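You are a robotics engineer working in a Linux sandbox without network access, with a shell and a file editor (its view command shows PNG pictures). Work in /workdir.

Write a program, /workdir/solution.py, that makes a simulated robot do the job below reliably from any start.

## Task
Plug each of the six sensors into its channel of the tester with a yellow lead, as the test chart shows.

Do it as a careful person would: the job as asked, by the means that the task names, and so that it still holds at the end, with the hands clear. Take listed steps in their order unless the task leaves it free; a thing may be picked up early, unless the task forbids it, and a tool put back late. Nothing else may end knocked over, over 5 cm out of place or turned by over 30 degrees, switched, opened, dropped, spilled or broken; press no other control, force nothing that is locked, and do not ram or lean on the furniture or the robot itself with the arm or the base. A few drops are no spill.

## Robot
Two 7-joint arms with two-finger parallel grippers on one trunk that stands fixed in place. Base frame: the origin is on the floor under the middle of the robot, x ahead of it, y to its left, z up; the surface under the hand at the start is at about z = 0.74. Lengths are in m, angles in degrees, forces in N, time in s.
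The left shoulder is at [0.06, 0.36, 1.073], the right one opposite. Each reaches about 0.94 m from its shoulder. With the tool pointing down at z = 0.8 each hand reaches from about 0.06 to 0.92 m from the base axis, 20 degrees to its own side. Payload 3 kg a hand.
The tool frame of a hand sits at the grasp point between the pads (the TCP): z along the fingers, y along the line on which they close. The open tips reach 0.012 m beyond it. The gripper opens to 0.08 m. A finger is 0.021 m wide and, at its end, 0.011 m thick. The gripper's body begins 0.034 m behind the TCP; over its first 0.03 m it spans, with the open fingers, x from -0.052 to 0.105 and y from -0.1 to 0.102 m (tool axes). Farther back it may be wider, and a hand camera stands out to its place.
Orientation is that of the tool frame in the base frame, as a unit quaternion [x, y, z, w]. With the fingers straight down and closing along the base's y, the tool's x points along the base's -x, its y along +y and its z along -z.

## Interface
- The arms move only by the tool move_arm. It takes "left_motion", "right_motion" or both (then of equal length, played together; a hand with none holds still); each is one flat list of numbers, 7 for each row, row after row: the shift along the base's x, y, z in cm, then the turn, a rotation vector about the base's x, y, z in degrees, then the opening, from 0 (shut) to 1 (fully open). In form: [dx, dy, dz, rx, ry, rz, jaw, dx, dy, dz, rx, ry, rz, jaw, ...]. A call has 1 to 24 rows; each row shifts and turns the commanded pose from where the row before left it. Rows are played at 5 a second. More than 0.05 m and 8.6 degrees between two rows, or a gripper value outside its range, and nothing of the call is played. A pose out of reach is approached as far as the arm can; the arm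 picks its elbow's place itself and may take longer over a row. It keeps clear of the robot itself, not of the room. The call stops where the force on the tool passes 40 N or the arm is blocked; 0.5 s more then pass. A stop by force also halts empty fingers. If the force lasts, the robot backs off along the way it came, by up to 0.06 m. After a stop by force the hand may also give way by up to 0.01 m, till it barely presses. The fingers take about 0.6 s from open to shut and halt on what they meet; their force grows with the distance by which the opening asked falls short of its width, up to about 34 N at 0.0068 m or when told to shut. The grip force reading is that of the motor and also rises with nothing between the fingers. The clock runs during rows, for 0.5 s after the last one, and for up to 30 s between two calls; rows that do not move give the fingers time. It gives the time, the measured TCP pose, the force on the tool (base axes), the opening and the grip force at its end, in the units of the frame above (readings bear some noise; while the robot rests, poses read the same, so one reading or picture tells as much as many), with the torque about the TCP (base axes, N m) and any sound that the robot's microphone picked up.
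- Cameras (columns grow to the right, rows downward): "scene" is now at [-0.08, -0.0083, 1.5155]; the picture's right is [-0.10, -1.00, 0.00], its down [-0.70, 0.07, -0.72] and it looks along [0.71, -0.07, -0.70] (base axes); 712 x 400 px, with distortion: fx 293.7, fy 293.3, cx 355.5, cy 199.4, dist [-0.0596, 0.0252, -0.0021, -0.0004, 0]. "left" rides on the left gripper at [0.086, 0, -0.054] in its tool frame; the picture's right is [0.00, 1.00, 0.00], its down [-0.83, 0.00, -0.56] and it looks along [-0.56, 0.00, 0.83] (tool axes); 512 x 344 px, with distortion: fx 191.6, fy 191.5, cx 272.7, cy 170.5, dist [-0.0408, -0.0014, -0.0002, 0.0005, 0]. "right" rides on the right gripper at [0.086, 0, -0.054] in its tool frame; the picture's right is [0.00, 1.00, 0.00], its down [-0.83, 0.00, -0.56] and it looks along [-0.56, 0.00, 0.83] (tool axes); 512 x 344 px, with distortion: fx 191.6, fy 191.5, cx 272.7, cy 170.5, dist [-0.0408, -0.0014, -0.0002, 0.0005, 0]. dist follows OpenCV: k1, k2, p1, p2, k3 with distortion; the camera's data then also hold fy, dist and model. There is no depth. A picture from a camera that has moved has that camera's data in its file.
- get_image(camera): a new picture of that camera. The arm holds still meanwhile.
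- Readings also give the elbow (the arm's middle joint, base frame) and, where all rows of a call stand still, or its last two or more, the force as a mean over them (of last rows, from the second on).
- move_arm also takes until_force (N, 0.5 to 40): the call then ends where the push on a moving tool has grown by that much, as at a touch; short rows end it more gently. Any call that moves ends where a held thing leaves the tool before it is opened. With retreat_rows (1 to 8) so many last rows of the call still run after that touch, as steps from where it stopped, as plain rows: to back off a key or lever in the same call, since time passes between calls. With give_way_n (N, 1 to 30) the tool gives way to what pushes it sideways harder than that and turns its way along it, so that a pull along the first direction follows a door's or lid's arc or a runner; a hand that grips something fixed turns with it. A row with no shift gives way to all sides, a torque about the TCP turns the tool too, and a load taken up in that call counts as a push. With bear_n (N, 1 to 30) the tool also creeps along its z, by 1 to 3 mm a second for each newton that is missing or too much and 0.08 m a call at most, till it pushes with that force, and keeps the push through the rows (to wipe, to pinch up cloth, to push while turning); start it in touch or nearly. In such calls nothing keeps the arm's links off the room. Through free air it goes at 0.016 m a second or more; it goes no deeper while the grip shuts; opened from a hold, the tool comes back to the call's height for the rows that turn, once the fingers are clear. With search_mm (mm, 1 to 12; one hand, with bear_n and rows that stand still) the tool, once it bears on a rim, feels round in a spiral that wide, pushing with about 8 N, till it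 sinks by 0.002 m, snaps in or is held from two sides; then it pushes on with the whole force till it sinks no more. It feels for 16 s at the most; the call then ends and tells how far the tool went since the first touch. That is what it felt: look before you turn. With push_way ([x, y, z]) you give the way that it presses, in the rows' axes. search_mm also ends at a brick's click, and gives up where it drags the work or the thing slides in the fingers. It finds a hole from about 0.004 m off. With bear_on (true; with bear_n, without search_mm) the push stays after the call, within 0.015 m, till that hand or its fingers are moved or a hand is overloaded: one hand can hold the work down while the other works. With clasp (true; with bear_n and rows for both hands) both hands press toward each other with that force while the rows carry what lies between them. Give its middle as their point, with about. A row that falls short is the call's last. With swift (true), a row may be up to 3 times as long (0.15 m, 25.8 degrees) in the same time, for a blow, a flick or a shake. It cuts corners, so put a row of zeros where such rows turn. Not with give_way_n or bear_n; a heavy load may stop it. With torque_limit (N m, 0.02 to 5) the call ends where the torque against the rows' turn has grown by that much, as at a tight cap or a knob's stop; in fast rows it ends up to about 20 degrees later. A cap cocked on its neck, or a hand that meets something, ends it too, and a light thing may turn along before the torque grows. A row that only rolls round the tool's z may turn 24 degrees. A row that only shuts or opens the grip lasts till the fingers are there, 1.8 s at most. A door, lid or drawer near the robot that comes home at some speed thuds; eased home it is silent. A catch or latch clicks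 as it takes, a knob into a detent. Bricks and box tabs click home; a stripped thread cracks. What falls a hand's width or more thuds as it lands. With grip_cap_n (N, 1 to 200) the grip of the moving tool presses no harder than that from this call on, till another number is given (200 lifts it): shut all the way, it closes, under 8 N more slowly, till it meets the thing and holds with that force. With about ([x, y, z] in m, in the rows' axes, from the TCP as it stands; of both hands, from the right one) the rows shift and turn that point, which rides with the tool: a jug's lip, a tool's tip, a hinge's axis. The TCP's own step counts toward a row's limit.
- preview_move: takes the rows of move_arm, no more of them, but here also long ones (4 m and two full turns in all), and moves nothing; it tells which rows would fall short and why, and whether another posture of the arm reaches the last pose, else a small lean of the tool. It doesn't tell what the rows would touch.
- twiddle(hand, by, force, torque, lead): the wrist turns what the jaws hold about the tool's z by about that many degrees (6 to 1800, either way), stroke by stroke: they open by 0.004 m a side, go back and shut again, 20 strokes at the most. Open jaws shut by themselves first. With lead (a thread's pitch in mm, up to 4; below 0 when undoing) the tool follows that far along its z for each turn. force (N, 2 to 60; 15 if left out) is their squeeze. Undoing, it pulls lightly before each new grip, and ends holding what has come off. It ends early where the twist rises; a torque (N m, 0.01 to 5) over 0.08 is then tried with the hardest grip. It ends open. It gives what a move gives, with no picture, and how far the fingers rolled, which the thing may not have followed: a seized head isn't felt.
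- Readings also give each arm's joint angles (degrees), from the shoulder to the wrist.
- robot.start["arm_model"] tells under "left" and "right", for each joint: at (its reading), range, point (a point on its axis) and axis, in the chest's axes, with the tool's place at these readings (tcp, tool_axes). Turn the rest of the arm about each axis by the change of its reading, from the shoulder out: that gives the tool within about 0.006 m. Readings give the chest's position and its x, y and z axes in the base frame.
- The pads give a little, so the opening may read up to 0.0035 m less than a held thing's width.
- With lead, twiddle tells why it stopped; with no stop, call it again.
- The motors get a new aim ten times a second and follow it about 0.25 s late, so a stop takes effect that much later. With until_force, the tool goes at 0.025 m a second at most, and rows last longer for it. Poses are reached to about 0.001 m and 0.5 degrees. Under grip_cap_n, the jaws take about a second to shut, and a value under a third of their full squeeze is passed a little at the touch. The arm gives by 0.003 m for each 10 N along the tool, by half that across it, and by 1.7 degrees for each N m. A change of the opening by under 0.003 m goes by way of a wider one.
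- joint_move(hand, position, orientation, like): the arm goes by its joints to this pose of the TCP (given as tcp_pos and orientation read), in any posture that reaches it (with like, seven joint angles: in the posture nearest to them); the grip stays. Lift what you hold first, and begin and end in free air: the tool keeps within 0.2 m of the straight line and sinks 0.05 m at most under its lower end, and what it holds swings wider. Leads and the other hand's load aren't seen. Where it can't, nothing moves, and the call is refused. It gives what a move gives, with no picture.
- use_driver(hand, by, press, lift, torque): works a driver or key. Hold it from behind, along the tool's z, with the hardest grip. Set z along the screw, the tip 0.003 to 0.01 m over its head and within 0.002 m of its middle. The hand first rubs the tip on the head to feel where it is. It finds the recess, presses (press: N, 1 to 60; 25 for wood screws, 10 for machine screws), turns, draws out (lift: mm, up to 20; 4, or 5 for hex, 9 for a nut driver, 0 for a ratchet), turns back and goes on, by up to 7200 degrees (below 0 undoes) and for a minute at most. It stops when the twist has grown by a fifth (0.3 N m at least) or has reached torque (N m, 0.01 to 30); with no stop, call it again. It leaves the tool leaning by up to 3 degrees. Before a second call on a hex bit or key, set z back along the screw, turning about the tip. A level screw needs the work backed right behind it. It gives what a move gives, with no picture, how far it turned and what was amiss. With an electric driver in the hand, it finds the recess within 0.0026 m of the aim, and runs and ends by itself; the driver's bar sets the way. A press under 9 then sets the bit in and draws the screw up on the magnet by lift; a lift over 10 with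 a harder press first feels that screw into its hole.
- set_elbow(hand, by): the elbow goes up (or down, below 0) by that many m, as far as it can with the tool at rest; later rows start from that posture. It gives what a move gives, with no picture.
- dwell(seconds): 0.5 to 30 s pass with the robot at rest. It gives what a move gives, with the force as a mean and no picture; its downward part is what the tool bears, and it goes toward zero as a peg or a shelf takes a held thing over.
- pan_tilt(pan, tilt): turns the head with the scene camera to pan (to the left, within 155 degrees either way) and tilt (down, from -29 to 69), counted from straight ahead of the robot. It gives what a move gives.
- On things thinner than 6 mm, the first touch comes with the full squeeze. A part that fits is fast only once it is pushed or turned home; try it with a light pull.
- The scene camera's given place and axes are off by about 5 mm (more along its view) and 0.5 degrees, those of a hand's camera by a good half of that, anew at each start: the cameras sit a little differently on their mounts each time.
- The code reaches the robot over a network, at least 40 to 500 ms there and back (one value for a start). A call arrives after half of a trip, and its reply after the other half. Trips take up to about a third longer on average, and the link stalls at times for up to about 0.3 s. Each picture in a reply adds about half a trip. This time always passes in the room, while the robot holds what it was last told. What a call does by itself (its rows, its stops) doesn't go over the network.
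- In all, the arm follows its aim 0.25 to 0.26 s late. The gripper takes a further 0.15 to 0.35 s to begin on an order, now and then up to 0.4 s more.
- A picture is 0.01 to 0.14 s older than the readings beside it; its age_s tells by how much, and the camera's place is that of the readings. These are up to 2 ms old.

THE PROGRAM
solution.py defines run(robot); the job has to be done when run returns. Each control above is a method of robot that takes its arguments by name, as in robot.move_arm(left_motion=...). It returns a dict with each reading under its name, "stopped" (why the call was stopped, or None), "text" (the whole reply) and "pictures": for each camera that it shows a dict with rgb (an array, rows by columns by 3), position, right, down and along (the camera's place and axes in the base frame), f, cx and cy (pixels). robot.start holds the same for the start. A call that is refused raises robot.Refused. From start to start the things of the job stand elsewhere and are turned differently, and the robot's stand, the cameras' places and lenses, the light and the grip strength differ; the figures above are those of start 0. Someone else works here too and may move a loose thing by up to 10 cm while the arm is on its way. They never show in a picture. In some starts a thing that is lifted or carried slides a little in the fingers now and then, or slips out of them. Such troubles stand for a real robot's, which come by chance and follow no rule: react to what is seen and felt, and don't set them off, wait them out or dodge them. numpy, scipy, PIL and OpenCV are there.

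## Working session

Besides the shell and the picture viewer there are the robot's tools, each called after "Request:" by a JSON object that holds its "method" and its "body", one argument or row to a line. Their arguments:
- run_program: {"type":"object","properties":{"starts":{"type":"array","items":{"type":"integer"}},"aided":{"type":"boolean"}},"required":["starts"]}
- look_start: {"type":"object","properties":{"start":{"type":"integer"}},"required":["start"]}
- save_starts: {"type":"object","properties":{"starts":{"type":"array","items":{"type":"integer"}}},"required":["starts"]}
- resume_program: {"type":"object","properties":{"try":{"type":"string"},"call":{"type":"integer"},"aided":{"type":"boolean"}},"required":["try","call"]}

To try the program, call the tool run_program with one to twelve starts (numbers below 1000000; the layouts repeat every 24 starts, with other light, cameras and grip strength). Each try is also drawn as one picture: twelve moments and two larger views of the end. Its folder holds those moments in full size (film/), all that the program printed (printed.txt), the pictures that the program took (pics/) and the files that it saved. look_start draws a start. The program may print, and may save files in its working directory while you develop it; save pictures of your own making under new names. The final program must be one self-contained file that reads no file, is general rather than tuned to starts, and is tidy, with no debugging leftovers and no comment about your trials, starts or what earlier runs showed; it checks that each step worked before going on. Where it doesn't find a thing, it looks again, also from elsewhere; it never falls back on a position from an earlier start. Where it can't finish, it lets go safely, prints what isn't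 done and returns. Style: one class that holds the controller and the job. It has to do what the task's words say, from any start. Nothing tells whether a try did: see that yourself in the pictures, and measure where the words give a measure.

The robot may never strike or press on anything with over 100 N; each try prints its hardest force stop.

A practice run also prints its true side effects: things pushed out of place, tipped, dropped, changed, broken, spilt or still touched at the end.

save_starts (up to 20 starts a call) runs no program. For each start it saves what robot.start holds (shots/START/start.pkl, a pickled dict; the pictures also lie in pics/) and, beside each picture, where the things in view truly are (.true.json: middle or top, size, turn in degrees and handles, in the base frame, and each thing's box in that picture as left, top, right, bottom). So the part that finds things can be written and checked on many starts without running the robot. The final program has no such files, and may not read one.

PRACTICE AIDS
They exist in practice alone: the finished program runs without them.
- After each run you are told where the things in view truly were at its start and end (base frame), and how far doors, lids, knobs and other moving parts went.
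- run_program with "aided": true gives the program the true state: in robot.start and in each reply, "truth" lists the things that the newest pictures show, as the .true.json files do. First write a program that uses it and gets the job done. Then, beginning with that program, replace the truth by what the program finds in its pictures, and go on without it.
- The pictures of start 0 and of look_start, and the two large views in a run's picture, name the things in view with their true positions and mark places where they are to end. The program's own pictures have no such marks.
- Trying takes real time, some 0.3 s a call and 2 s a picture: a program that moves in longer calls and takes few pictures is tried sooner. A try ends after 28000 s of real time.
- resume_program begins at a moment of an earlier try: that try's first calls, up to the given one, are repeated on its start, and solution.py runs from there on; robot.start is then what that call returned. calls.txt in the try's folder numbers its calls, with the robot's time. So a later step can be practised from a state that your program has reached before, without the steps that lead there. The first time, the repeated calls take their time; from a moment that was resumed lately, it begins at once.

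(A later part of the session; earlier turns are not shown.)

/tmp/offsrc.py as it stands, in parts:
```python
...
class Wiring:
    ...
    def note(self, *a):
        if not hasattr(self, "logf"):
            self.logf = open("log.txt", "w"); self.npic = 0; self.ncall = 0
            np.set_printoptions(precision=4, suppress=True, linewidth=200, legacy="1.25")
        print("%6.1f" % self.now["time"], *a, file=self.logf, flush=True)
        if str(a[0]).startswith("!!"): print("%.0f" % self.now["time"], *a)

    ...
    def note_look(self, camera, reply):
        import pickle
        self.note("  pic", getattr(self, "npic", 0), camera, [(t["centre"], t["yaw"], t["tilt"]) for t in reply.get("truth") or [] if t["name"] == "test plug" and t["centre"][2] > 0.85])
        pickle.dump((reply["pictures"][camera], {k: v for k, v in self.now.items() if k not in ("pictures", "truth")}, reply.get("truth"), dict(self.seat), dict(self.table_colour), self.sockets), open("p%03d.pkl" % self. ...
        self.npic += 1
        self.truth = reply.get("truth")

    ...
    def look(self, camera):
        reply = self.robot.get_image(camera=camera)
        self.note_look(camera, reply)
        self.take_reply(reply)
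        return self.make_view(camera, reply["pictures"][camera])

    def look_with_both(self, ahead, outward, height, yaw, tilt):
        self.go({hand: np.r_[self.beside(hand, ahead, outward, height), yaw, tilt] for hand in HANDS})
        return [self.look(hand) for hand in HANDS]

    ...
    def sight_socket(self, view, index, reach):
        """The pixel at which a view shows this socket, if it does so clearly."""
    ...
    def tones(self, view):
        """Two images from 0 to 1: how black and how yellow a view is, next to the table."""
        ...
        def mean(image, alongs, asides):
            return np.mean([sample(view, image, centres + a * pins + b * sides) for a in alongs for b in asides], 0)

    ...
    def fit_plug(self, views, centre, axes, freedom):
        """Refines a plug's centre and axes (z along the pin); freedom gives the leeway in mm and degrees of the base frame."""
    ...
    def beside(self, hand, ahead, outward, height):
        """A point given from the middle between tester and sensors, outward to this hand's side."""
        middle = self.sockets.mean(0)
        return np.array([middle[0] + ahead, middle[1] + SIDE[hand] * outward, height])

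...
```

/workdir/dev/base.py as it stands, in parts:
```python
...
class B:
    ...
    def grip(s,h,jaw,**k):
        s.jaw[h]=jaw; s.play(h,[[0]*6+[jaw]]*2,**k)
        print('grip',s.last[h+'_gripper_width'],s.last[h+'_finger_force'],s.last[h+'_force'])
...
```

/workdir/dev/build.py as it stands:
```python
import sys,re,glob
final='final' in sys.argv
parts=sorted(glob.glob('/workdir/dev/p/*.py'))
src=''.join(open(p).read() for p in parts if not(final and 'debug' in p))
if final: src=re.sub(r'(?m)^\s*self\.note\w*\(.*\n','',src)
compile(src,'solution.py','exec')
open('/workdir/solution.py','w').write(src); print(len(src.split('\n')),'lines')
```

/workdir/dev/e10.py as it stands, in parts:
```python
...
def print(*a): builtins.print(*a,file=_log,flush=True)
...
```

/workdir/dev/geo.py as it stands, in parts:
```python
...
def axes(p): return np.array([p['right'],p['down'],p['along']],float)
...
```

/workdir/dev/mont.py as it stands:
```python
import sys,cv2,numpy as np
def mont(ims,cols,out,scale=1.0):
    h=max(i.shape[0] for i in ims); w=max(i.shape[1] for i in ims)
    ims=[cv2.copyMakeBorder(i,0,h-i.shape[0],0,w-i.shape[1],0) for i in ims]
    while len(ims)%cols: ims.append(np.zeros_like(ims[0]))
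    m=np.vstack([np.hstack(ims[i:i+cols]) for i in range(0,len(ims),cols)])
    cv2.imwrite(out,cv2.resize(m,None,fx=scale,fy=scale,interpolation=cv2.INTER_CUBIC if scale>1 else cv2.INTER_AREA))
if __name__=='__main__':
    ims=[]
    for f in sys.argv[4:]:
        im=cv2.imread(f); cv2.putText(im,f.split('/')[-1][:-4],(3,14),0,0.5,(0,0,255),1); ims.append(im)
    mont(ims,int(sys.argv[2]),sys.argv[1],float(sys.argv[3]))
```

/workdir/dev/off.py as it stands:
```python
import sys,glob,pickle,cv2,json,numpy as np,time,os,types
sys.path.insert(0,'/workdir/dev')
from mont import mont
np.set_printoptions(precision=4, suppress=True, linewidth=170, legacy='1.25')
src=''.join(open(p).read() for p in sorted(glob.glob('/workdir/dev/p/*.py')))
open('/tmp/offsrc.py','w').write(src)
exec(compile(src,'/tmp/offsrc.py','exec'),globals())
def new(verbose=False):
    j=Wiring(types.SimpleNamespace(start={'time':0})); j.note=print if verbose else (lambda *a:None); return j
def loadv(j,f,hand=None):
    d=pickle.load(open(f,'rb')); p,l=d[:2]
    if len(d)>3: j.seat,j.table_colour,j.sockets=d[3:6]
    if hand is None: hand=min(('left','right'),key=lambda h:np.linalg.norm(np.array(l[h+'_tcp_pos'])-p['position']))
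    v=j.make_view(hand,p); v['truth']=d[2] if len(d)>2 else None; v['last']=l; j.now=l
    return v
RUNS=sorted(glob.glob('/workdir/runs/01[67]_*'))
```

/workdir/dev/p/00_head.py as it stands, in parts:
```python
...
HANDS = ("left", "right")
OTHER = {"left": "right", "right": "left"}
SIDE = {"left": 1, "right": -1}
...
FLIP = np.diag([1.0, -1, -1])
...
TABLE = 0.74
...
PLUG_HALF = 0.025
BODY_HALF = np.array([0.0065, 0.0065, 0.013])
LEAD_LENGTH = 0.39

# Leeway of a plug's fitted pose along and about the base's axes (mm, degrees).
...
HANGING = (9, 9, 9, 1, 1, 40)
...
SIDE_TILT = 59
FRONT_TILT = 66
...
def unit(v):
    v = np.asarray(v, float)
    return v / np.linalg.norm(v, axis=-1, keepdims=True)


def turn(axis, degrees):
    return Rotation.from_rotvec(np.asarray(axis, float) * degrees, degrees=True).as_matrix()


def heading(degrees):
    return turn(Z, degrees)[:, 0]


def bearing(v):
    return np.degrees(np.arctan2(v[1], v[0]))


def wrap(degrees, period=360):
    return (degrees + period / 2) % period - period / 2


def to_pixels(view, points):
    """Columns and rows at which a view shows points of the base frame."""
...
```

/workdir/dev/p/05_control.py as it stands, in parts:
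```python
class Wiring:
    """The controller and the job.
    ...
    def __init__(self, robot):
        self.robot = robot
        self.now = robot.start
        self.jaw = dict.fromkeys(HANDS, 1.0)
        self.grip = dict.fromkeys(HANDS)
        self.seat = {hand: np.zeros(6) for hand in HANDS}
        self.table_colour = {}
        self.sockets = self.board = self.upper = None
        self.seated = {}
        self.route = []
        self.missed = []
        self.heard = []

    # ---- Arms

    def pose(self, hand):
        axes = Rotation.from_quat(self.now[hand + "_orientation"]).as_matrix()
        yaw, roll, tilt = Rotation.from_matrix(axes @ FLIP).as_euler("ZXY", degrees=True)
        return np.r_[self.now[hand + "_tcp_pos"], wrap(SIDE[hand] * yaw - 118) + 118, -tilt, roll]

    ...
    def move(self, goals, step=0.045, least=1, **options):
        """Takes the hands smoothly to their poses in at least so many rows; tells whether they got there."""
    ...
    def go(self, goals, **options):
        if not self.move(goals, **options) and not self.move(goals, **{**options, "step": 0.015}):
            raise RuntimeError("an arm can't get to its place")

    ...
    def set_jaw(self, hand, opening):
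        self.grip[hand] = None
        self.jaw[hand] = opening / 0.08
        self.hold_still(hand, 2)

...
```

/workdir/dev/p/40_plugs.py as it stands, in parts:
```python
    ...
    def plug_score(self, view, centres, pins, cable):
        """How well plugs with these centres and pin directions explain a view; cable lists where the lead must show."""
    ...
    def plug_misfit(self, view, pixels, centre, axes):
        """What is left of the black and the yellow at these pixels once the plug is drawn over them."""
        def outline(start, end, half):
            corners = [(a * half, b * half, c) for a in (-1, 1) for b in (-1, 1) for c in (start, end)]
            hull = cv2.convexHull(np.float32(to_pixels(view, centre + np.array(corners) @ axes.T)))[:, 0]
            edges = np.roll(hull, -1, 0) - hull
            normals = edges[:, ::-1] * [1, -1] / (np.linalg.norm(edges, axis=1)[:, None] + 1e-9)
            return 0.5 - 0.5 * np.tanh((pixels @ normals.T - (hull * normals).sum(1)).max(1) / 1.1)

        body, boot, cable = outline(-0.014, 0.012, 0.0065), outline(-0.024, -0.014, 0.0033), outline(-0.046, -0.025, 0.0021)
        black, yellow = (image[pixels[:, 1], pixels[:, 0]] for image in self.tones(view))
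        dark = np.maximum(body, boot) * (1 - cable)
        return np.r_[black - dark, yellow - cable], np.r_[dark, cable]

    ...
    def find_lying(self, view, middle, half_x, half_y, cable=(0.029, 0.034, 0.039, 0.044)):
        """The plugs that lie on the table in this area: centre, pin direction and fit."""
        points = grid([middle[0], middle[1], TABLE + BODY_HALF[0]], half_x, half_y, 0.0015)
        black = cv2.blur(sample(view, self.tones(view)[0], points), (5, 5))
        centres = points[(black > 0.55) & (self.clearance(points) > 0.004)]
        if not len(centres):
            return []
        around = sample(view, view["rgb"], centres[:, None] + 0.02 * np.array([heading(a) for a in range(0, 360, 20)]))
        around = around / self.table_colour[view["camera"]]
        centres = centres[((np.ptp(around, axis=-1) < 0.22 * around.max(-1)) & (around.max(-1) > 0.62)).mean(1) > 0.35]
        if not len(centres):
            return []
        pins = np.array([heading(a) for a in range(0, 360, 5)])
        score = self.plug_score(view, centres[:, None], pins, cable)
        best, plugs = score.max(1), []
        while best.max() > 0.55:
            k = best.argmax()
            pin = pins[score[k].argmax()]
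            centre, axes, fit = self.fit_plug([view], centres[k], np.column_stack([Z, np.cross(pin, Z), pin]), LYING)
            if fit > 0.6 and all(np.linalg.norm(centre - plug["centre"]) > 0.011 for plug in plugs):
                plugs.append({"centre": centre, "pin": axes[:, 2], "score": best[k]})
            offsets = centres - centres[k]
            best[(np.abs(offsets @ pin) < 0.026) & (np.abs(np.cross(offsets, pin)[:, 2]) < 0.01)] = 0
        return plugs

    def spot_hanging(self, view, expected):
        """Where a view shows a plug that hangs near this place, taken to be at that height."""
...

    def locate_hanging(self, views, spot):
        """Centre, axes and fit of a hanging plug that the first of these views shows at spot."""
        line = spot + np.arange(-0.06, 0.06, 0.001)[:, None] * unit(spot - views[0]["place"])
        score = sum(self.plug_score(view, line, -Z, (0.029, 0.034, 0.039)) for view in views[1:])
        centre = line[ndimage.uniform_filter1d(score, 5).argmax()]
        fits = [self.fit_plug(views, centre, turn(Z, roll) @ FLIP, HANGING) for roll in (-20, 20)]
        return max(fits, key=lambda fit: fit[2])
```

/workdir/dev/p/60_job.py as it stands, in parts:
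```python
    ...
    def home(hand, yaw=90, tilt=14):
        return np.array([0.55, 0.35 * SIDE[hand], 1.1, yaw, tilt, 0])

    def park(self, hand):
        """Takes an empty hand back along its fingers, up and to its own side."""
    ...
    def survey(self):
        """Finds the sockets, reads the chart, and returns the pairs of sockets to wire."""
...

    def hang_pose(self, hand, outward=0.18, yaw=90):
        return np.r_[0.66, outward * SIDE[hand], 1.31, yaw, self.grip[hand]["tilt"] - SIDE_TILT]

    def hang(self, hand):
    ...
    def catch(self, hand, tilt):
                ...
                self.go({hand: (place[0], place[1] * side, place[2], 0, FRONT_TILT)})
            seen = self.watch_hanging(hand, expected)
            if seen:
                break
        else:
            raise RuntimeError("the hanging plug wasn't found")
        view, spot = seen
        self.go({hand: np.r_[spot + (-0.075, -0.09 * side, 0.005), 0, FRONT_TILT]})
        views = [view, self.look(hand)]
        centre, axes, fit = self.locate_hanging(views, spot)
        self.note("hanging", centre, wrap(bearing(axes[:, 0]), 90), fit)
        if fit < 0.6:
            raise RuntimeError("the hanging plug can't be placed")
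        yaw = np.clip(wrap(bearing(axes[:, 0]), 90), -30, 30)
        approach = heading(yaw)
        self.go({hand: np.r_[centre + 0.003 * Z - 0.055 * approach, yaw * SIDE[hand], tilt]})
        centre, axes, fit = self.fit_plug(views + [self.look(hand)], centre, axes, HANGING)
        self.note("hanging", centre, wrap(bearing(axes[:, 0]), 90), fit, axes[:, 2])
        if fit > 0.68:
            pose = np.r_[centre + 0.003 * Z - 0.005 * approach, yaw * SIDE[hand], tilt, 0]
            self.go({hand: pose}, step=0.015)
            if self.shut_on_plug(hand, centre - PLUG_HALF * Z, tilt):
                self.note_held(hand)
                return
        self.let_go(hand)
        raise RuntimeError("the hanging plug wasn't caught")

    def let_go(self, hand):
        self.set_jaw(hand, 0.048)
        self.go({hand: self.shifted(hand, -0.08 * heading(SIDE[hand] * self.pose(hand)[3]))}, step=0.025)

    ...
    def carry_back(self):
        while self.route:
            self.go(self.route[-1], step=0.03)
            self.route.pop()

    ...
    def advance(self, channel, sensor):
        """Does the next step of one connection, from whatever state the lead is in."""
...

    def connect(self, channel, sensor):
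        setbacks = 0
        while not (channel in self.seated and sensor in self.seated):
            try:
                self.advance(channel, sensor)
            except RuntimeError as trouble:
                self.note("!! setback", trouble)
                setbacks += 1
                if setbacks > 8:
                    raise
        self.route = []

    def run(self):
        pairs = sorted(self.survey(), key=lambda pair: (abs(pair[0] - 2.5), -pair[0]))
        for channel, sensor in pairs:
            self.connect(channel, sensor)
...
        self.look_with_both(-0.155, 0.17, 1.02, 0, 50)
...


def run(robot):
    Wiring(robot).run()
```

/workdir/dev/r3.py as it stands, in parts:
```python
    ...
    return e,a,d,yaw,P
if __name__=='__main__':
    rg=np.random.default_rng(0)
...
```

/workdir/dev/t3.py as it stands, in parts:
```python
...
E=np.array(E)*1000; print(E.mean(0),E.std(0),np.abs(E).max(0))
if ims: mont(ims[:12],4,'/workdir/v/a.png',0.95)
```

```bash
cd /workdir; cat > dev/crop.py <<'E'
from off import *
def crop(f,hand=None,size=60,k=5,gain=1.0,at=None):
    j=new(); v=loadv(j,f,hand)
    T=[t for t in v['truth'] or [] if t['name']=='test plug' and t['centre'][2]>0.83]
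    t=min(T,key=lambda t:np.linalg.norm(t['centre']-v['place']),default=None)
    c=to_pixels(v,t['centre'] if at is None else at)
    im=cv2.getRectSubPix(v['rgb'],(size,size),tuple(map(float,c)))
    im=cv2.resize(np.clip(im*gain,0,255).astype(np.uint8),None,fx=k,fy=k,interpolation=cv2.INTER_CUBIC)[:,:,::-1].copy()
    cv2.putText(im,f[-8:-4]+(' %s %s'%(t['yaw'],t['tilt']) if t else ''),(3,14),0,0.5,(0,0,255),1)
    return im
if __name__=='__main__':
    d=glob.glob('/workdir/runs/'+sys.argv[1])[0]
    mont([crop(f'{d}/p{int(n):03d}.pkl',size=int(sys.argv[2]),k=int(sys.argv[3])) for n in sys.argv[5:]],int(sys.argv[4]),'/workdir/v/a.png',1)
E
cd dev; python3 crop.py 019_start2018 110 3 4 40 41 42 43 95 96 97 44; grep -n "pic 4[3-5]" ../runs/019_start2018/log.txt
```

```text
166: 229.4   pic 43 right [([0.648, 0.246, 0.939], -61.0, 5), ([0.661, 0.179, 1.298], 88.0, 60)]
174: 245.6   pic 44 left [([0.618, -0.048, 0.913], -91.0, 5), ([0.779, -0.006, 0.867], -91.0, 9)]
185: 272.0   pic 45 right [([0.618, -0.048, 0.913], -90.0, 5)]
```

View /workdir/v/a.png

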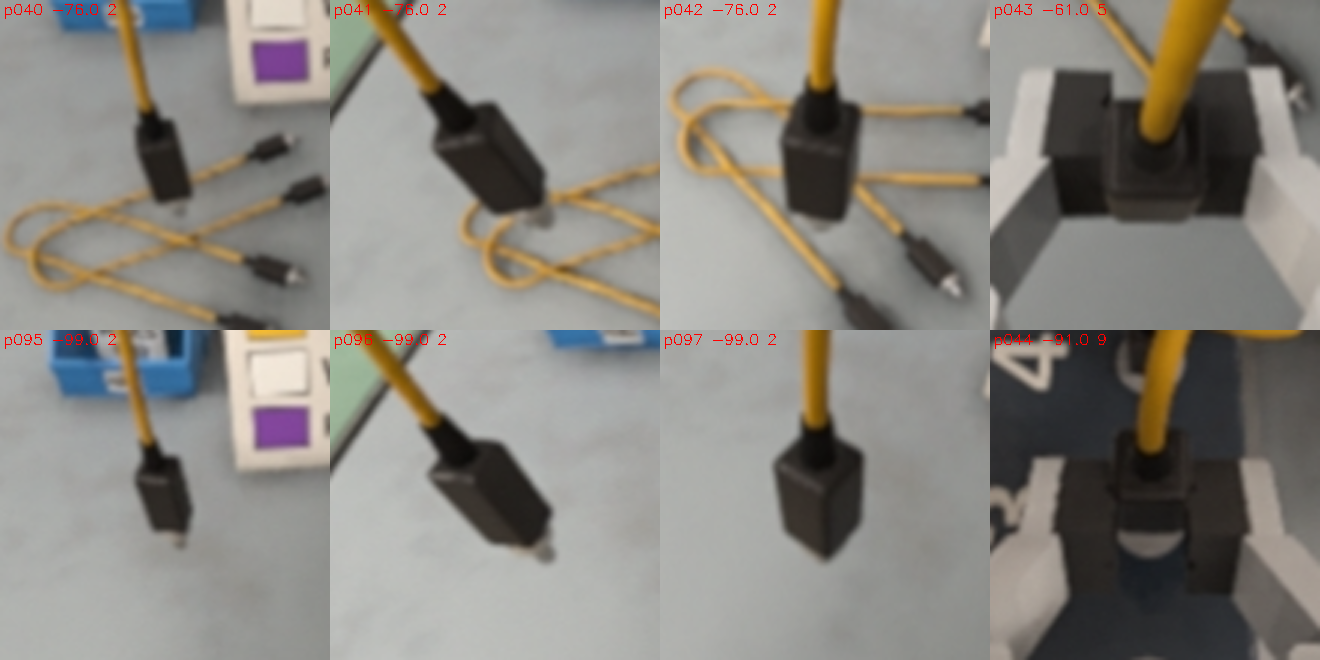

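```bash
cd /workdir/dev; cat > t8.py <<'E'
from off import *
def draw(v,poses,size=80,k=6):
    c=to_pixels(v,poses[0][0])
    im=cv2.getRectSubPix(v['rgb'],(size,size),tuple(map(float,c)))
    im=cv2.resize(np.clip(im,0,255).astype(np.uint8),None,fx=k,fy=k,interpolation=cv2.INTER_CUBIC)[:,:,::-1].copy()
    for (ce,ax),col in zip(poses,((0,255,0),(0,0,255))):
        for s,e,h in ((-0.014,0.012,0.0065),(-0.024,-0.014,0.0033)):
            P=np.array([(a*h,b*h,z) for a in(-1,1) for b in(-1,1) for z in(s,e)])
            px=(to_pixels(v,ce+P@ax.T)-c+(size-1)/2+0.5)*k-0.5
            cv2.polylines(im,[cv2.convexHull(np.int32(px*16))],True,col,1,cv2.LINE_AA,4)
    return im
if __name__=='__main__':
    ims=[]
    for ns in ((40,41,42),(95,96,97)):
        j=new(); V=[loadv(j,f'/workdir/runs/019_start2018/p{n:03d}.pkl') for n in ns]
        t=min([t for t in V[-1]['truth'] if t['name']=='test plug' and t['centre'][2]>0.83],key=lambda t:t['centre'][2]); print(t)
        tp=np.array(t['centre']),turn(Z,t['yaw'])@FLIP
        c,a,f=j.fit_plug(V,*tp,HANGING); print((c-tp[0])*1000,wrap(bearing(a[:,0]),90),a[:,2],f)
        ims+=[draw(v,[tp,(c,a)],k=5) for v in V]
    mont(ims,3,'/workdir/v/a.png',1)
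E
python3 t8.py
```

```text
{'name': 'test plug', 'centre': [0.65, 0.247, 0.939], 'size': [0.014, 0.014, 0.05], 'yaw': -76.0, 'tilt': 2, 'foot_top_z': [0.914, 0.964]}
[ 3.0469  2.4156 -4.121 ] 25.05700915386008 [ 0.021   0.0166 -0.9996] 0.8413780257695951
{'name': 'test plug', 'centre': [0.667, 0.25, 0.939], 'size': [0.014, 0.014, 0.05], 'yaw': -99.0, 'tilt': 2, 'foot_top_z': [0.914, 0.964]}
[ 2.4488  1.674  -4.32  ] 15.1682877486394 [ 0.0446 -0.0045 -0.999 ] 0.8024618329140081
```

View /workdir/v/a.png

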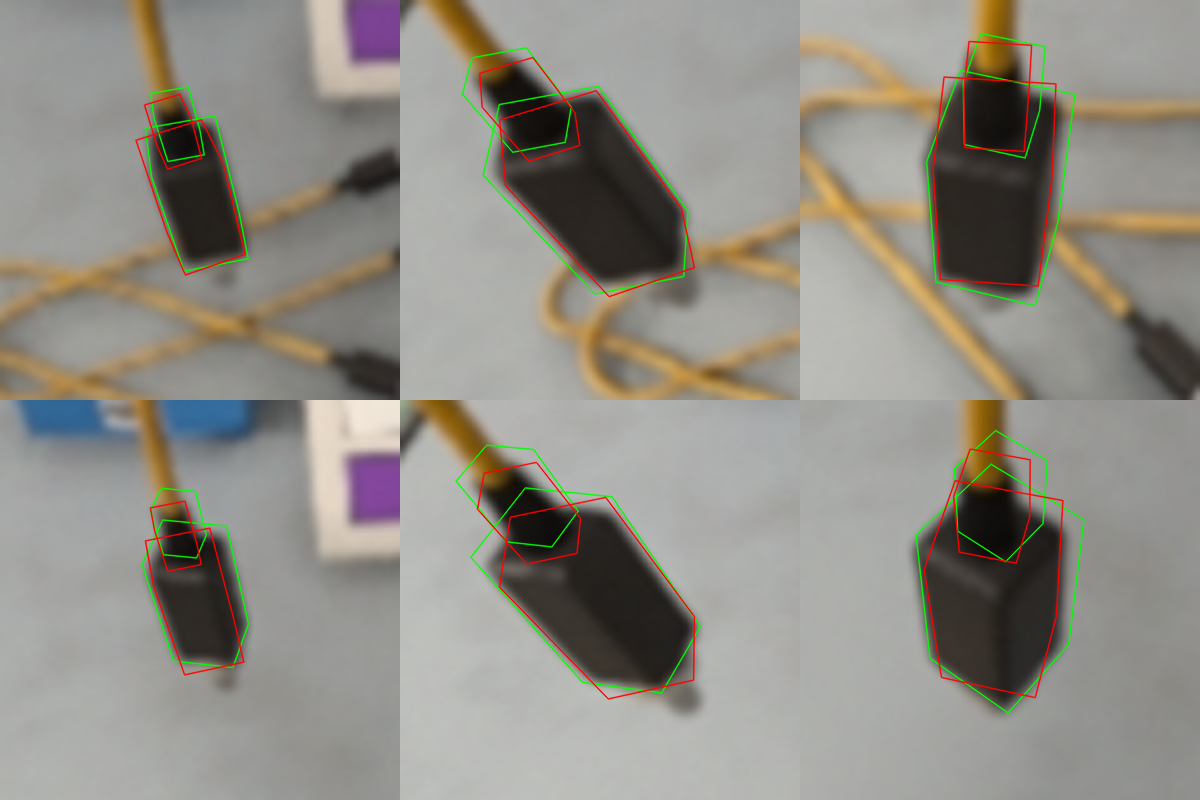

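```bash
cd /workdir/dev; cat > cases.py <<'E'
from off import *
import re
def hang_cases(pattern):
    out=[]
    for d in sorted(glob.glob('/workdir/runs/'+pattern)):
        L=open(d+'/log.txt').read().split('\n'); last=None; pics=[]; n=0
        for l in L:
            m=re.search(r'pic (\d+) (\w+)',l)
            if m: pics.append((int(m[1]),m[2]))
            if ' hanging [' in l:
                n+=1
                if l.rstrip().endswith(']'): out.append((d,pics[-3:]))
    return out
def low(v):
    T=[t for t in v['truth'] if t['name']=='test plug' and 0.88<t['centre'][2]<1.1]
    return min(T,key=lambda t:t['centre'][2],default=None)
E
cat > t9.py <<'E'
from cases import *
C=hang_cases('019_*'); print(len(C))
data=[]; seen=set()
for d,pics in C:
    j=new(); V=[loadv(j,f'{d}/p{n:03d}.pkl',h) for n,h in pics]
    if any(low(v) is None for v in V): continue
    t=low(V[-1]); key=(d,tuple(np.round(t['centre'],2)),round(t['yaw']/4))
    if key in seen: continue
    seen.add(key)
    V=[v for v in V if np.linalg.norm(np.subtract(low(v)['centre'],t['centre']))<0.0015]
    c=np.mean([low(v)['centre'] for v in V],0); ax=turn(Z,t['yaw'])@FLIP
    P=[]
    for v in V:
        mask=np.zeros(v['rgb'].shape[:2],np.uint8); ends=to_pixels(v,c+np.outer([-0.03,0.008],ax[:,2])).round().astype(int)
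        cv2.line(mask,*map(tuple,ends.tolist()),1,int(0.026*v['f']/((c-v['place'])@v['axes'][:,2])))
        px=np.argwhere(mask)[:,::-1]; b,y=j.tones(v); P.append(({k:v[k] for k in('place','axes','dist','f','fy','cx','cy')},px,b[px[:,1],px[:,0]],y[px[:,1],px[:,0]]))
    data.append((c,ax,P))
print(len(data))
def model(v,pixels,c,ax,S):
    s,e,h,ch,bt,r0,r1,rc,soft=S
    def outline(P):
        hull=cv2.convexHull(np.float32(to_pixels(v,c+P/1000@ax.T)))[:,0]
        ed=np.roll(hull,-1,0)-hull; n=ed[:,::-1]*[1,-1]/(np.linalg.norm(ed,axis=1)[:,None]+1e-9)
        return 0.5-0.5*np.tanh((pixels@n.T-(hull*n).sum(1)).max(1)/soft)
    ring=np.array([heading(a) for a in range(0,360,30)])
    body=np.array([(a*(h-ch*(k!=0)),b*(h-ch*(k!=1)),z+sg*ch*(k!=2)) for a in(-1,1) for b in(-1,1) for z,sg in((s,1),(e,-1)) for k in range(3)])
    B=outline(body); bo=outline(np.r_[ring*r0+s*Z,ring*r1+bt*Z]); ca=outline(np.r_[ring*rc+bt*Z,ring*rc-46*Z])
    return np.maximum(B,bo)*(1-ca),ca
def res(k,x,S):
    c,ax,P=data[k]; c=c+x[:3]/1000; ax=turn(x[3:],1)@ax; o=[]
    for v,px,b,y in P:
        d,ca=model(v,px,c,ax,S); o+=[b-d,(y-ca)*0.7]
    return np.concatenate(o+[x/np.array([0.5,0.5,0.5,1,1,1])])
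S=np.array([-12,12,6.5,0.8,-22,3.5,3,2,1.1]); XS=np.zeros((len(data),6))
for it in range(6):
    H=np.zeros((9,9)); g=np.zeros(9); blocks=[]; tot=0
    for k in range(len(data)):
        r=res(k,XS[k],S); tot+=r@r
        Jx=np.column_stack([(res(k,XS[k]+d,S)-res(k,XS[k]-d,S))/0.2 for d in np.eye(6)*0.1])
        Js=np.column_stack([(res(k,XS[k],S+d)-res(k,XS[k],S-d))/0.1 for d in np.eye(9)*0.05])
        A=np.linalg.inv(Jx.T@Jx); B=Jx.T@Js
        H+=Js.T@Js-B.T@A@B; g+=Js.T@r-B.T@A@Jx.T@r; blocks.append((A,B,Jx.T@r))
    dS=-np.linalg.solve(H,g); S=S+dS
    for k,(A,B,gx) in enumerate(blocks): XS[k]-=A@(gx+B@dS)
    print(round(tot),S)
print(XS.mean(0),XS.std(0)); print(XS.round(1))
E
python3 t9.py
```

```text
56
16
5180 [-13.1859  11.9442   6.3221   1.2326 -22.8433   4.6096   2.675    2.0141   1.7306]
3333 [-13.7781  11.8783   6.2786   1.2244 -23.6256   4.2919   2.4037   2.1106   1.0383]
2572 [-13.7691  11.9242   6.2799   1.1842 -23.6908   3.946    2.5086   2.1203   0.7774]
2492 [-13.7562  11.9309   6.2765   1.1727 -23.6924   3.9715   2.4796   2.1198   0.7482]
2488 [-13.7518  11.9334   6.276    1.1692 -23.6983   3.9672   2.4813   2.12     0.7383]
2488 [-13.7509  11.9351   6.276    1.1692 -23.7003   3.9682   2.4803   2.1202   0.7362]
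[ 0.059  -0.1897  0.0045 -0.2436  0.0594  0.0668] [0.8134 0.7365 0.9262 0.5467 0.6476 0.6942]
[[ 0.5 -1.3  0.4 -0.4  0.2 -1.9]
 [-1.1 -0.3  0.1 -0.5  0.9 -0.6]
 [ 0.1 -1.1  1.3  0.3  0.2 -0.6]
 [-1.3 -0.9  0.7 -0.5  0.4  0.1]
 [-0.6  0.1 -0.9 -0.5 -0.8 -0.1]
 [ 1.1 -1.4 -0.2  0.1 -0.3  0.3]
 [ 0.2  0.3 -0.4 -0.5 -0.2  1.1]
 [ 0.2 -0.1 -1.2 -0.5  0.2  0.6]
 [ 0.7  0.2 -1.5 -0.7 -1.4  0.3]
 [ 0.8  0.8 -1.3  1.  -0.7  0.7]
 [ 1.6 -1.  -0.3  0.4  0.3 -0.1]
 [-0.2 -0.4  0.4 -0.6  0.4  0.3]
 [-0.6 -0.1 -0.3 -0.4  0.8 -0.4]
 [-0.5  1.   0.7  0.4  1.2  0.3]
 [ 0.9  0.6  0.8 -1.4 -0.1  0.3]
 [-0.9  0.4  1.9 -0.4 -0.1  0.9]]
```

```bash
cd /workdir/dev; python3 - <<'E'
p='p/00_head.py'; s=open(p).read()
s=s.replace('''BODY_HALF = np.array([0.0065, 0.0065, 0.013])
LEAD_LENGTH = 0.39
''','''BODY_HALF = 0.0063

# Corners of a plug's bevelled body, of its boot and of the first bit of cable, with z along the pin (m).
RING = np.array([(np.cos(a), np.sin(a), 0) for a in np.arange(12) * np.pi / 6])
BODY = np.array([np.multiply(signs, (0.0051, 0.0051, 0.0117) + bevel) - 0.0009 * Z
                 for signs in itertools.product((-1, 1), repeat=3) for bevel in 0.0012 * np.eye(3)])
BOOT = np.r_[0.004 * RING - 0.0138 * Z, 0.0025 * RING - 0.0237 * Z]
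CABLE = np.r_[0.0021 * RING - 0.0237 * Z, 0.0021 * RING - 0.046 * Z]
''')
open(p,'w').write(s)
p='p/40_plugs.py'; s=open(p).read()
s=s.replace('''        def outline(start, end, half):
            corners = [(a * half, b * half, c) for a in (-1, 1) for b in (-1, 1) for c in (start, end)]
            hull = cv2.convexHull(np.float32(to_pixels(view, centre + np.array(corners) @ axes.T)))[:, 0]''','''        def outline(corners):
            hull = cv2.convexHull(np.float32(to_pixels(view, centre + corners @ axes.T)))[:, 0]''')
s=s.replace(".max(1) / 1.1)",".max(1) / 0.8)")
s=s.replace("outline(-0.014, 0.012, 0.0065), outline(-0.024, -0.014, 0.0033), outline(-0.046, -0.025, 0.0021)","outline(BODY), outline(BOOT), outline(CABLE)")
s=s.replace("BODY_HALF[0]","BODY_HALF")
open(p,'w').write(s)
E
cat > t10.py <<'E'
from cases import *
C=hang_cases(sys.argv[1]); seen=set(); E=[]
for d,pics in C:
    j=new(); V=[loadv(j,f'{d}/p{n:03d}.pkl',h) for n,h in pics]
    if any(low(v) is None for v in V): continue
    t=low(V[-1]); key=(d,tuple(np.round(t['centre'],2)),round(t['yaw']/4),np.linalg.norm(np.subtract(low(V[0])['centre'],t['centre']))>0.002)
    if key in seen: continue
    seen.add(key); t0=time.time()
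    spot=j.spot_hanging(V[0],np.array(low(V[0])['centre'])+[0.01,0.01,0.004])
    c,a,f=j.locate_hanging(V[:2],spot)
    def rep(c,a,f): return np.r_[(c-t['centre'])*1000,wrap(bearing(a[:,0])-t['yaw'],90),f]
    r1=rep(c,a,f)
    c,a,f=max((j.fit_plug(V[1:2],c,turn(Z,r)@a,HANGING) for r in (0,45)),key=lambda x:x[2]); r2=rep(c,a,f)
    c,a,f=j.fit_plug(V[1:],c,a,HANGING); r3=rep(c,a,f)
    r4=rep(*j.fit_plug(V[2:],c,a,HANGING))
    E.append([r1,r2,r3,r4]); print(d[-4:],pics[0][0],*[str(r.round(1)[:4])+' %.2f'%r[4] for r in E[-1]],round(time.time()-t0,1))
E=np.array(E); print(E.mean(0).round(2)); print(E.std(0).round(2))
E
python3 t10.py '019_*'
```

```text
2016 14 [ 0.4 -1.3  0.3 -3.6] 0.95 [-0.7 -0.1  1.6 -0.6] 0.97 [ 0.6 -1.5  0.2 -5.6] 0.95 [ 0.8 -1.7 -0.1 -7.5] 0.95 4.2
2016 24 [ 1.9  3.  -3.  -2.4] 0.93 [-2.1 -1.2  1.2 -1. ] 0.96 [-1.3 -0.3  0.2 -1.3] 0.95 [-1.8 -0.4  0.7 -0.9] 0.95 3.4
2016 34 [ 3.1 -4.6 -2.1  1.3] 0.94 [ 0.1 -1.3  1.   1.7] 0.97 [ 0.1 -1.2  1.3 -1.7] 0.95 [ 0.7 -1.3  0.7 -2.2] 0.96 3.8
2016 44 [ 5.6  6.2 -6.9 -4.5] 0.93 [-0.9 -0.6  0.2 -1.9] 0.96 [-1.6 -1.1  0.9 -0.2] 0.96 [-2.1 -1.1  1.7  0.8] 0.96 3.3
2016 49 [-1.3 -0.9  0.3 -0.3] 0.94 [-1.4 -1.2  0.5 -1.3] 0.96 [-0.9 -0.4 -0.3  0.6] 0.95 [-1.3 -0.5  0.3  1.6] 0.96 3.4
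2016 69 [ 2.7  3.4 -4.2  1.3] 0.93 [-1.7 -1.2  0.4  2.1] 0.96 [-0.6  0.2 -1.1  0.1] 0.95 [-2.2  0.5  0.9  1.1] 0.96 3.7
2018 14 [ 7.1 -7.3 -6.7  0.4] 0.92 [ 2.7 -3.  -2.2 -0.5] 0.97 [ 1.5 -1.8 -0.9 -1.2] 0.95 [ 1.5 -1.5 -0.7  0.5] 0.95 2.9
2018 19 [ 1.8 -1.9 -1.2 -2.8] 0.94 [ 1.6 -1.9 -1.1 -1.9] 0.97 [ 2.  -2.2 -1.6 -5.2] 0.96 [ 2.2 -2.3 -2.1 -6.2] 0.96 3.2
2018 35 [ 8.3  8.7 -9.4  0.7] 0.92 [ 4.8  5.2 -5.2  3.3] 0.95 [ 0.4  1.1 -0.9  5.4] 0.94 [ 1.6  1.1 -2.9  1.4] 0.96 4.7
2018 40 [ 1.5  1.  -1.6  7.1] 0.94 [ 3.7  3.3 -3.9  4.1] 0.95 [ 2.1  1.8 -2.9  4.5] 0.94 [ 2.8  2.3 -5.   2.7] 0.95 4.2
2018 60 [ 6.9  6.6 -8.4  3.8] 0.91 [ 4.1  3.8 -5.8  3.5] 0.95 [ 0.5  0.2 -1.8  3.4] 0.94 [ 0.6  0.1 -2.1  1.4] 0.96 4.1
2018 65 [ 1.2  0.2 -2.  10.4] 0.93 [ 4.2  3.3 -5.4  3.7] 0.94 [ 1.4  0.6 -2.8  5. ] 0.93 [ 2.   0.9 -4.2  3.4] 0.95 4.5
2018 90 [ 7.3  7.1 -8.1  6.5] 0.93 [ 4.4  4.2 -5.4  0.4] 0.95 [ 0.7  1.1 -2.5  0.2] 0.92 [ 0.9  1.2 -3.5  1.1] 0.95 4.3
2018 95 [ 0.9  0.5 -2.   0.1] 0.89 [ 4.3  3.9 -5.6  2. ] 0.93 [ 1.7  1.7 -3.7 -0.3] 0.91 [ 1.7  1.8 -4.4  0.4] 0.94 5.3
2018 115 [ 0.8  0.4 -1.   9.7] 0.89 [ 3.5  3.2 -4.1  2.7] 0.95 [ 1.5  1.5 -2.6  1.3] 0.94 [ 1.9  1.8 -3.9  1.3] 0.95 3.9
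2020 14 [ 4.8 -4.3 -3.6  0.1] 0.93 [ 1.2 -0.5  0.1  0.6] 0.97 [ 1.9 -1.2 -0.7 -0.1] 0.96 [ 1.5 -1.1 -0.2 -0.6] 0.96 3.6
2020 24 [ 6.4  6.9 -6.3 -2.3] 0.93 [ 0.2  0.5  0.1 -0.8] 0.97 [-0.2  0.1  0.4  0.6] 0.96 [-0.3  0.1  0.2  1.1] 0.96 3.7
2020 29 [-0.1 -0.1  0.3  0.5] 0.95 [-0.8 -1.   1.1 -0.8] 0.97 [ 0.5  0.5 -0.6  0.5] 0.96 [ 0.2  0.6 -0.5  1.2] 0.96 3.4
2020 44 [ 0.4 -1.5 -0.  -1.7] 0.95 [-0.2 -0.9  0.6  0.2] 0.97 [ 0.9 -2.  -0.6 -2.1] 0.96 [ 0.1 -1.7  0.5 -3.8] 0.96 3.7
2020 54 [ 1.3  1.8 -2.  -1.8] 0.94 [-1.  -0.7  0.5 -2. ] 0.97 [-0.6 -0.1 -0.4 -0.9] 0.96 [-1.3 -0.3  0.3 -0. ] 0.96 4.0
2021 14 [ 5.4 -5.1 -4.5  0.8] 0.93 [-1.4  2.7  2.8  1.4] 0.96 [-0.1  1.1  0.9  1.5] 0.94 [-1.2  1.1  1.9 -0.2] 0.94 5.6
2021 19 [-1.   0.7  1.   0.6] 0.94 [-2.5  2.4  2.9  0.9] 0.96 [-0.9  0.4  0.8 -1.1] 0.95 [-1.8  0.7  1.8 -2.5] 0.96 4.5
2021 41 [-2.8 -4.7  7.2  5.3] 0.88 [ 0.2 -1.2  2.7  0. ] 0.96 [ 2.1  1.1 -0.2  0.2] 0.95 [0.9 0.6 0.9 2. ] 0.96 5.5
2021 46 [0.2 1.1 0.8 0.5] 0.95 [-0.5  0.3  1.6 -0. ] 0.96 [-0.2  0.5  1.7  2.1] 0.95 [0.4 0.7 1.3 1.9] 0.96 2.6
2021 66 [ 6.4  8.9 -6.7 -1.4] 0.93 [0.1 2.2 0.2 0.8] 0.96 [-1.1  0.9  2.1  2.5] 0.96 [-0.8  0.9  2.2  2.2] 0.96 3.1
2021 71 [-0.7  0.8  1.4  1.3] 0.95 [-2.1 -0.8  3.2  0.3] 0.96 [-1.1  0.   2.7  1.6] 0.96 [-0.7  0.2  2.7  1.2] 0.96 3.8
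[[ 2.64  0.99 -2.63  1.14  0.93]
 [ 0.76  0.75 -0.69  0.65  0.96]
 [ 0.35  0.04 -0.48  0.37  0.95]
 [ 0.24  0.1  -0.52  0.05  0.96]]
[[3.08 4.33 3.71 3.77 0.02]
 [2.35 2.26 2.91 1.76 0.01]
 [1.14 1.14 1.59 2.57 0.01]
 [1.43 1.19 2.22 2.54 0.01]]
```

```bash
cd /workdir/dev; python3 - <<'E'
p='p/40_plugs.py'; s=open(p).read()
i=s.index("    def locate_hanging")
s=s[:i]+'''    def locate_hanging(self, view, start, spot):
        """Centre, axes and fit of a hanging plug that was seen from start in the direction of spot."""
        line = spot + np.arange(-0.06, 0.06, 0.001)[:, None] * unit(spot - start)
        centre = line[ndimage.uniform_filter1d(self.plug_score(view, line, -Z, (0.029, 0.034, 0.039)), 5).argmax()]
        centre = self.fit_plug([view], centre, FLIP, HANGING)[0]
        return max((self.fit_plug([view], centre, turn(Z, roll) @ FLIP, HANGING) for roll in (-22, 22)), key=lambda fit: fit[2])

'''
open(p,'w').write(s)
p='p/60_job.py'; s=open(p).read()
s=s.replace('''        views = [view, self.look(hand)]
        centre, axes, fit = self.locate_hanging(views, spot)
''','''        near = self.look(hand)
        centre, axes, fit = self.locate_hanging(near, view["place"], spot)
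''')
s=s.replace("self.fit_plug(views + [self.look(hand)], centre, axes, HANGING)","self.fit_plug([near, self.look(hand)], centre, axes, HANGING)")
s=s.replace("if fit > 0.68:","if fit > 0.8:")
s=s.replace('''    def hang_pose(self, hand, outward=0.18, yaw=90):
        return np.r_[0.66, outward * SIDE[hand], 1.31, yaw, self.grip[hand]["tilt"] - SIDE_TILT]
''','''    def hang_pose(self, hand, outward=0.18):
        """Where a hand holds a lead up; after a setback it shows the other plug turned differently."""
        return np.r_[0.66, outward * SIDE[hand], 1.31, (90, 75, 105)[self.setbacks % 3], self.grip[hand]["tilt"] - SIDE_TILT]
''')
i=s.index("    def connect(self")
s=s[:i]+'''    def connect(self, channel, sensor):
        self.setbacks = 0
        while not (channel in self.seated and sensor in self.seated):
            try:
                self.advance(channel, sensor)
            except RuntimeError as trouble:
                self.note("!! setback", trouble)
                self.setbacks += 1
                if self.setbacks > 9:
                    raise
        self.route = []

    def check_sockets(self):
        """Looks at the sockets from both sides and forgets the plugs that have come out."""
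        views = self.look_with_both(-0.12, 0.14, 1.0, 0, 55)
        self.go({hand: self.home(hand) for hand in HANDS})
        for socket in list(self.seated):
            self.note("check", socket, [self.sight_socket(view, socket, 0.003) for view in views])
            if any(self.sight_socket(view, socket, 0.003) is not None for view in views):
                del self.seated[socket]
        self.heard.clear()

    def next_pair(self, pairs):
        """The innermost open connection that a hand can still get at from the tester's side."""
        for channel, sensor in sorted(pairs, key=lambda pair: (abs(pair[0] - 2.5), -pair[0])):
            outer = range(channel) if channel < 3 else range(channel + 1, 6)
            if not {channel, sensor} <= set(self.seated) and not set(outer) & set(self.seated):
                return channel, sensor
        return None

    def leave(self):
        """Lays down what the hands hold and takes them clear."""
        if all(self.grip.values()):
            self.carry_back()
            self.let_go(OTHER[self.upper])
        for hand in sorted(HANDS, key=lambda hand: bool(self.grip[hand])):
            if self.grip[hand]:
                if self.route:
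                    self.go({hand: np.r_[0.6, self.pose(hand)[1], 0.9, 0, FRONT_TILT]}, step=0.02)
                    place = np.r_[0.6, self.pose(hand)[1], TABLE + 0.05, 0, FRONT_TILT]
                else:
                    self.go({hand: self.hang_pose(hand, 0.29)}, step=0.03)
                    place = np.r_[self.beside(hand, 0, 0.27, TABLE + 0.02), 90, -20]
                self.move({hand: place}, step=0.02, until_force=8)
                self.set_jaw(hand, 0.03)
            self.park(hand)

    def run(self):
        pairs = []
        try:
            pairs = self.survey()
            for _ in range(9):
                pair = self.next_pair(pairs)
                if not pair:
                    break
                self.connect(*pair)
                if "pop" in self.heard or not self.next_pair(pairs):
                    self.check_sockets()
        except (RuntimeError, self.robot.Refused) as trouble:
            print(f"Stopped: {trouble}")
            for _ in range(3):
                try:
                    self.leave()
                    break
                except (RuntimeError, self.robot.Refused) as further:
                    print(f"While clearing the hands: {further}")
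        left = [sensor - 5 for channel, sensor in pairs if not {channel, sensor} <= set(self.seated)]
        if left or not pairs:
            print("Not connected, counted from the left: sensors", *(left or range(1, 7)))
        else:
            print("All six sensors are connected.")


def run(robot):
    Wiring(robot).run()
'''
open(p,'w').write(s)
p='p/05_control.py'; s=open(p).read()
s=s.replace('''        self.heard = []
''','''        self.heard = []
        self.setbacks = 0
''')
open(p,'w').write(s)
E
python3 build.py
cat > t10.py <<'E'
from cases import *
C=hang_cases(sys.argv[1]); seen=set(); E=[]
for d,pics in C:
    j=new(); V=[loadv(j,f'{d}/p{n:03d}.pkl',h) for n,h in pics]
    if any(low(v) is None for v in V): continue
    t=low(V[-1]); key=(d,tuple(np.round(t['centre'],2)),round(t['yaw']/4),np.linalg.norm(np.subtract(low(V[0])['centre'],t['centre']))>0.002)
    if key in seen: continue
    seen.add(key); t0=time.time()
    spot=j.spot_hanging(V[0],np.array(low(V[0])['centre'])+[0.01,0.01,0.014])
    c,a,f=j.locate_hanging(V[1],V[0]['place'],spot)
    def rep(c,a,f): return np.r_[(c-t['centre'])*1000,wrap(bearing(a[:,0])-t['yaw'],90),f]
    r1=rep(c,a,f)
    c,a,f=j.fit_plug(V[1:],c,a,HANGING); r3=rep(c,a,f)
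    E.append([r1,r3]); print(d[-4:],pics[0][0],*[str(r.round(1)[:4])+' %.2f'%r[4] for r in E[-1]],round(time.time()-t0,1))
E=np.array(E); print(E.mean(0).round(2)); print(E.std(0).round(2)); print(np.abs(E).max(0).round(1),E[:,:,4].min(0))
E
python3 t10.py '019_*' | tail -12
cat > t11.py <<'E'
from cases import *
d='/workdir/runs/019_start2016'; fs=sorted(glob.glob(d+'/p*.pkl'))[-2:]
ims=[]
for f in fs:
    j=new(); v=loadv(j,f); print([j.sight_socket(v,k,0.003) is not None for k in range(12)]); ims.append(np.uint8(v['rgb'])[:,:,::-1])
    print([round(float(j.plug_score(v,j.sockets[k][None]+0.0155*Z,-Z,(0.027,0.03))[0]),2) for k in range(12)])
mont(ims,2,'/workdir/v/a.png',1.5)
E
python3 t11.py
```

```text
1041 lines
2021 14 [-2.2  3.5  3.8  0.5] 0.96 [-0.1  1.   0.8  1. ] 0.94 3.1
2021 19 [-2.8  2.7  3.4  0.7] 0.96 [-0.9  0.4  0.8 -1.1] 0.96 2.4
2021 41 [ 0.5 -0.9  2.2  0.4] 0.96 [ 2.   1.1 -0.2  0.3] 0.95 2.1
2021 46 [-0.9 -0.   2.1 -0. ] 0.96 [-0.1  0.6  1.6  2. ] 0.95 1.6
2021 66 [-0.9  1.2  1.6  0.6] 0.96 [-1.   0.9  2.1  2.6] 0.96 1.7
2021 71 [-2.3 -1.   3.5  0.7] 0.96 [-1.1  0.   2.7  1.6] 0.96 2.1
[[ 0.47  0.65 -0.31  0.76  0.96]
 [ 0.37  0.04 -0.49  0.39  0.95]]
[[2.49 2.3  3.07 1.84 0.01]
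 [1.12 1.14 1.58 2.6  0.01]]
[[4.7 4.4 6.1 4.7 1. ]
 [2.  2.2 3.7 5.6 1. ]] [0.9284 0.9094]
[False, False, False, False, False, False, False, False, False, False, False, False]
[0.62, 0.64, 0.45, 0.65, -0.05, -0.18, 0.67, 0.66, 0.77, 0.7, 0.9, 0.95]
[False, False, False, False, False, False, False, False, False, False, False, False]
[0.26, 0.34, 0.56, 0.53, 0.82, 0.88, 0.76, 0.74, 0.83, 0.68, 0.46, 0.78]
```

View /workdir/v/a.png

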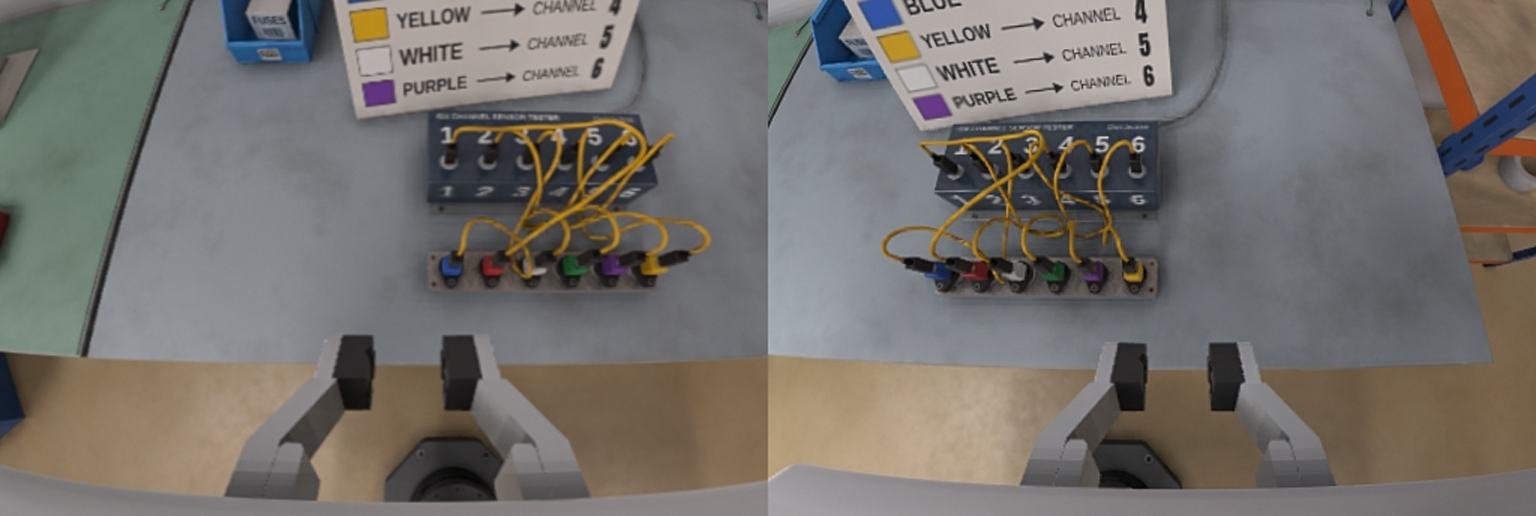

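```bash
cd /workdir/dev; python3 - <<'E'
p='p/60_job.py'; s=open(p).read()
s=s.replace('''            self.note("check", socket, [self.sight_socket(view, socket, 0.003) for view in views])
            if any(self.sight_socket(view, socket, 0.003) is not None for view in views):
''','''            bare = any(self.sight_socket(view, socket, 0.003) is not None for view in views)
            plug = max(self.plug_score(view, self.sockets[[socket]] + 0.0155 * Z, -Z, (0.027, 0.03))[0] for view in views)
            self.note("check", socket, bare, plug)
            if bare and plug < 0.4:
''')
open(p,'w').write(s)
E
python3 build.py
```

```text
1043 lines
```

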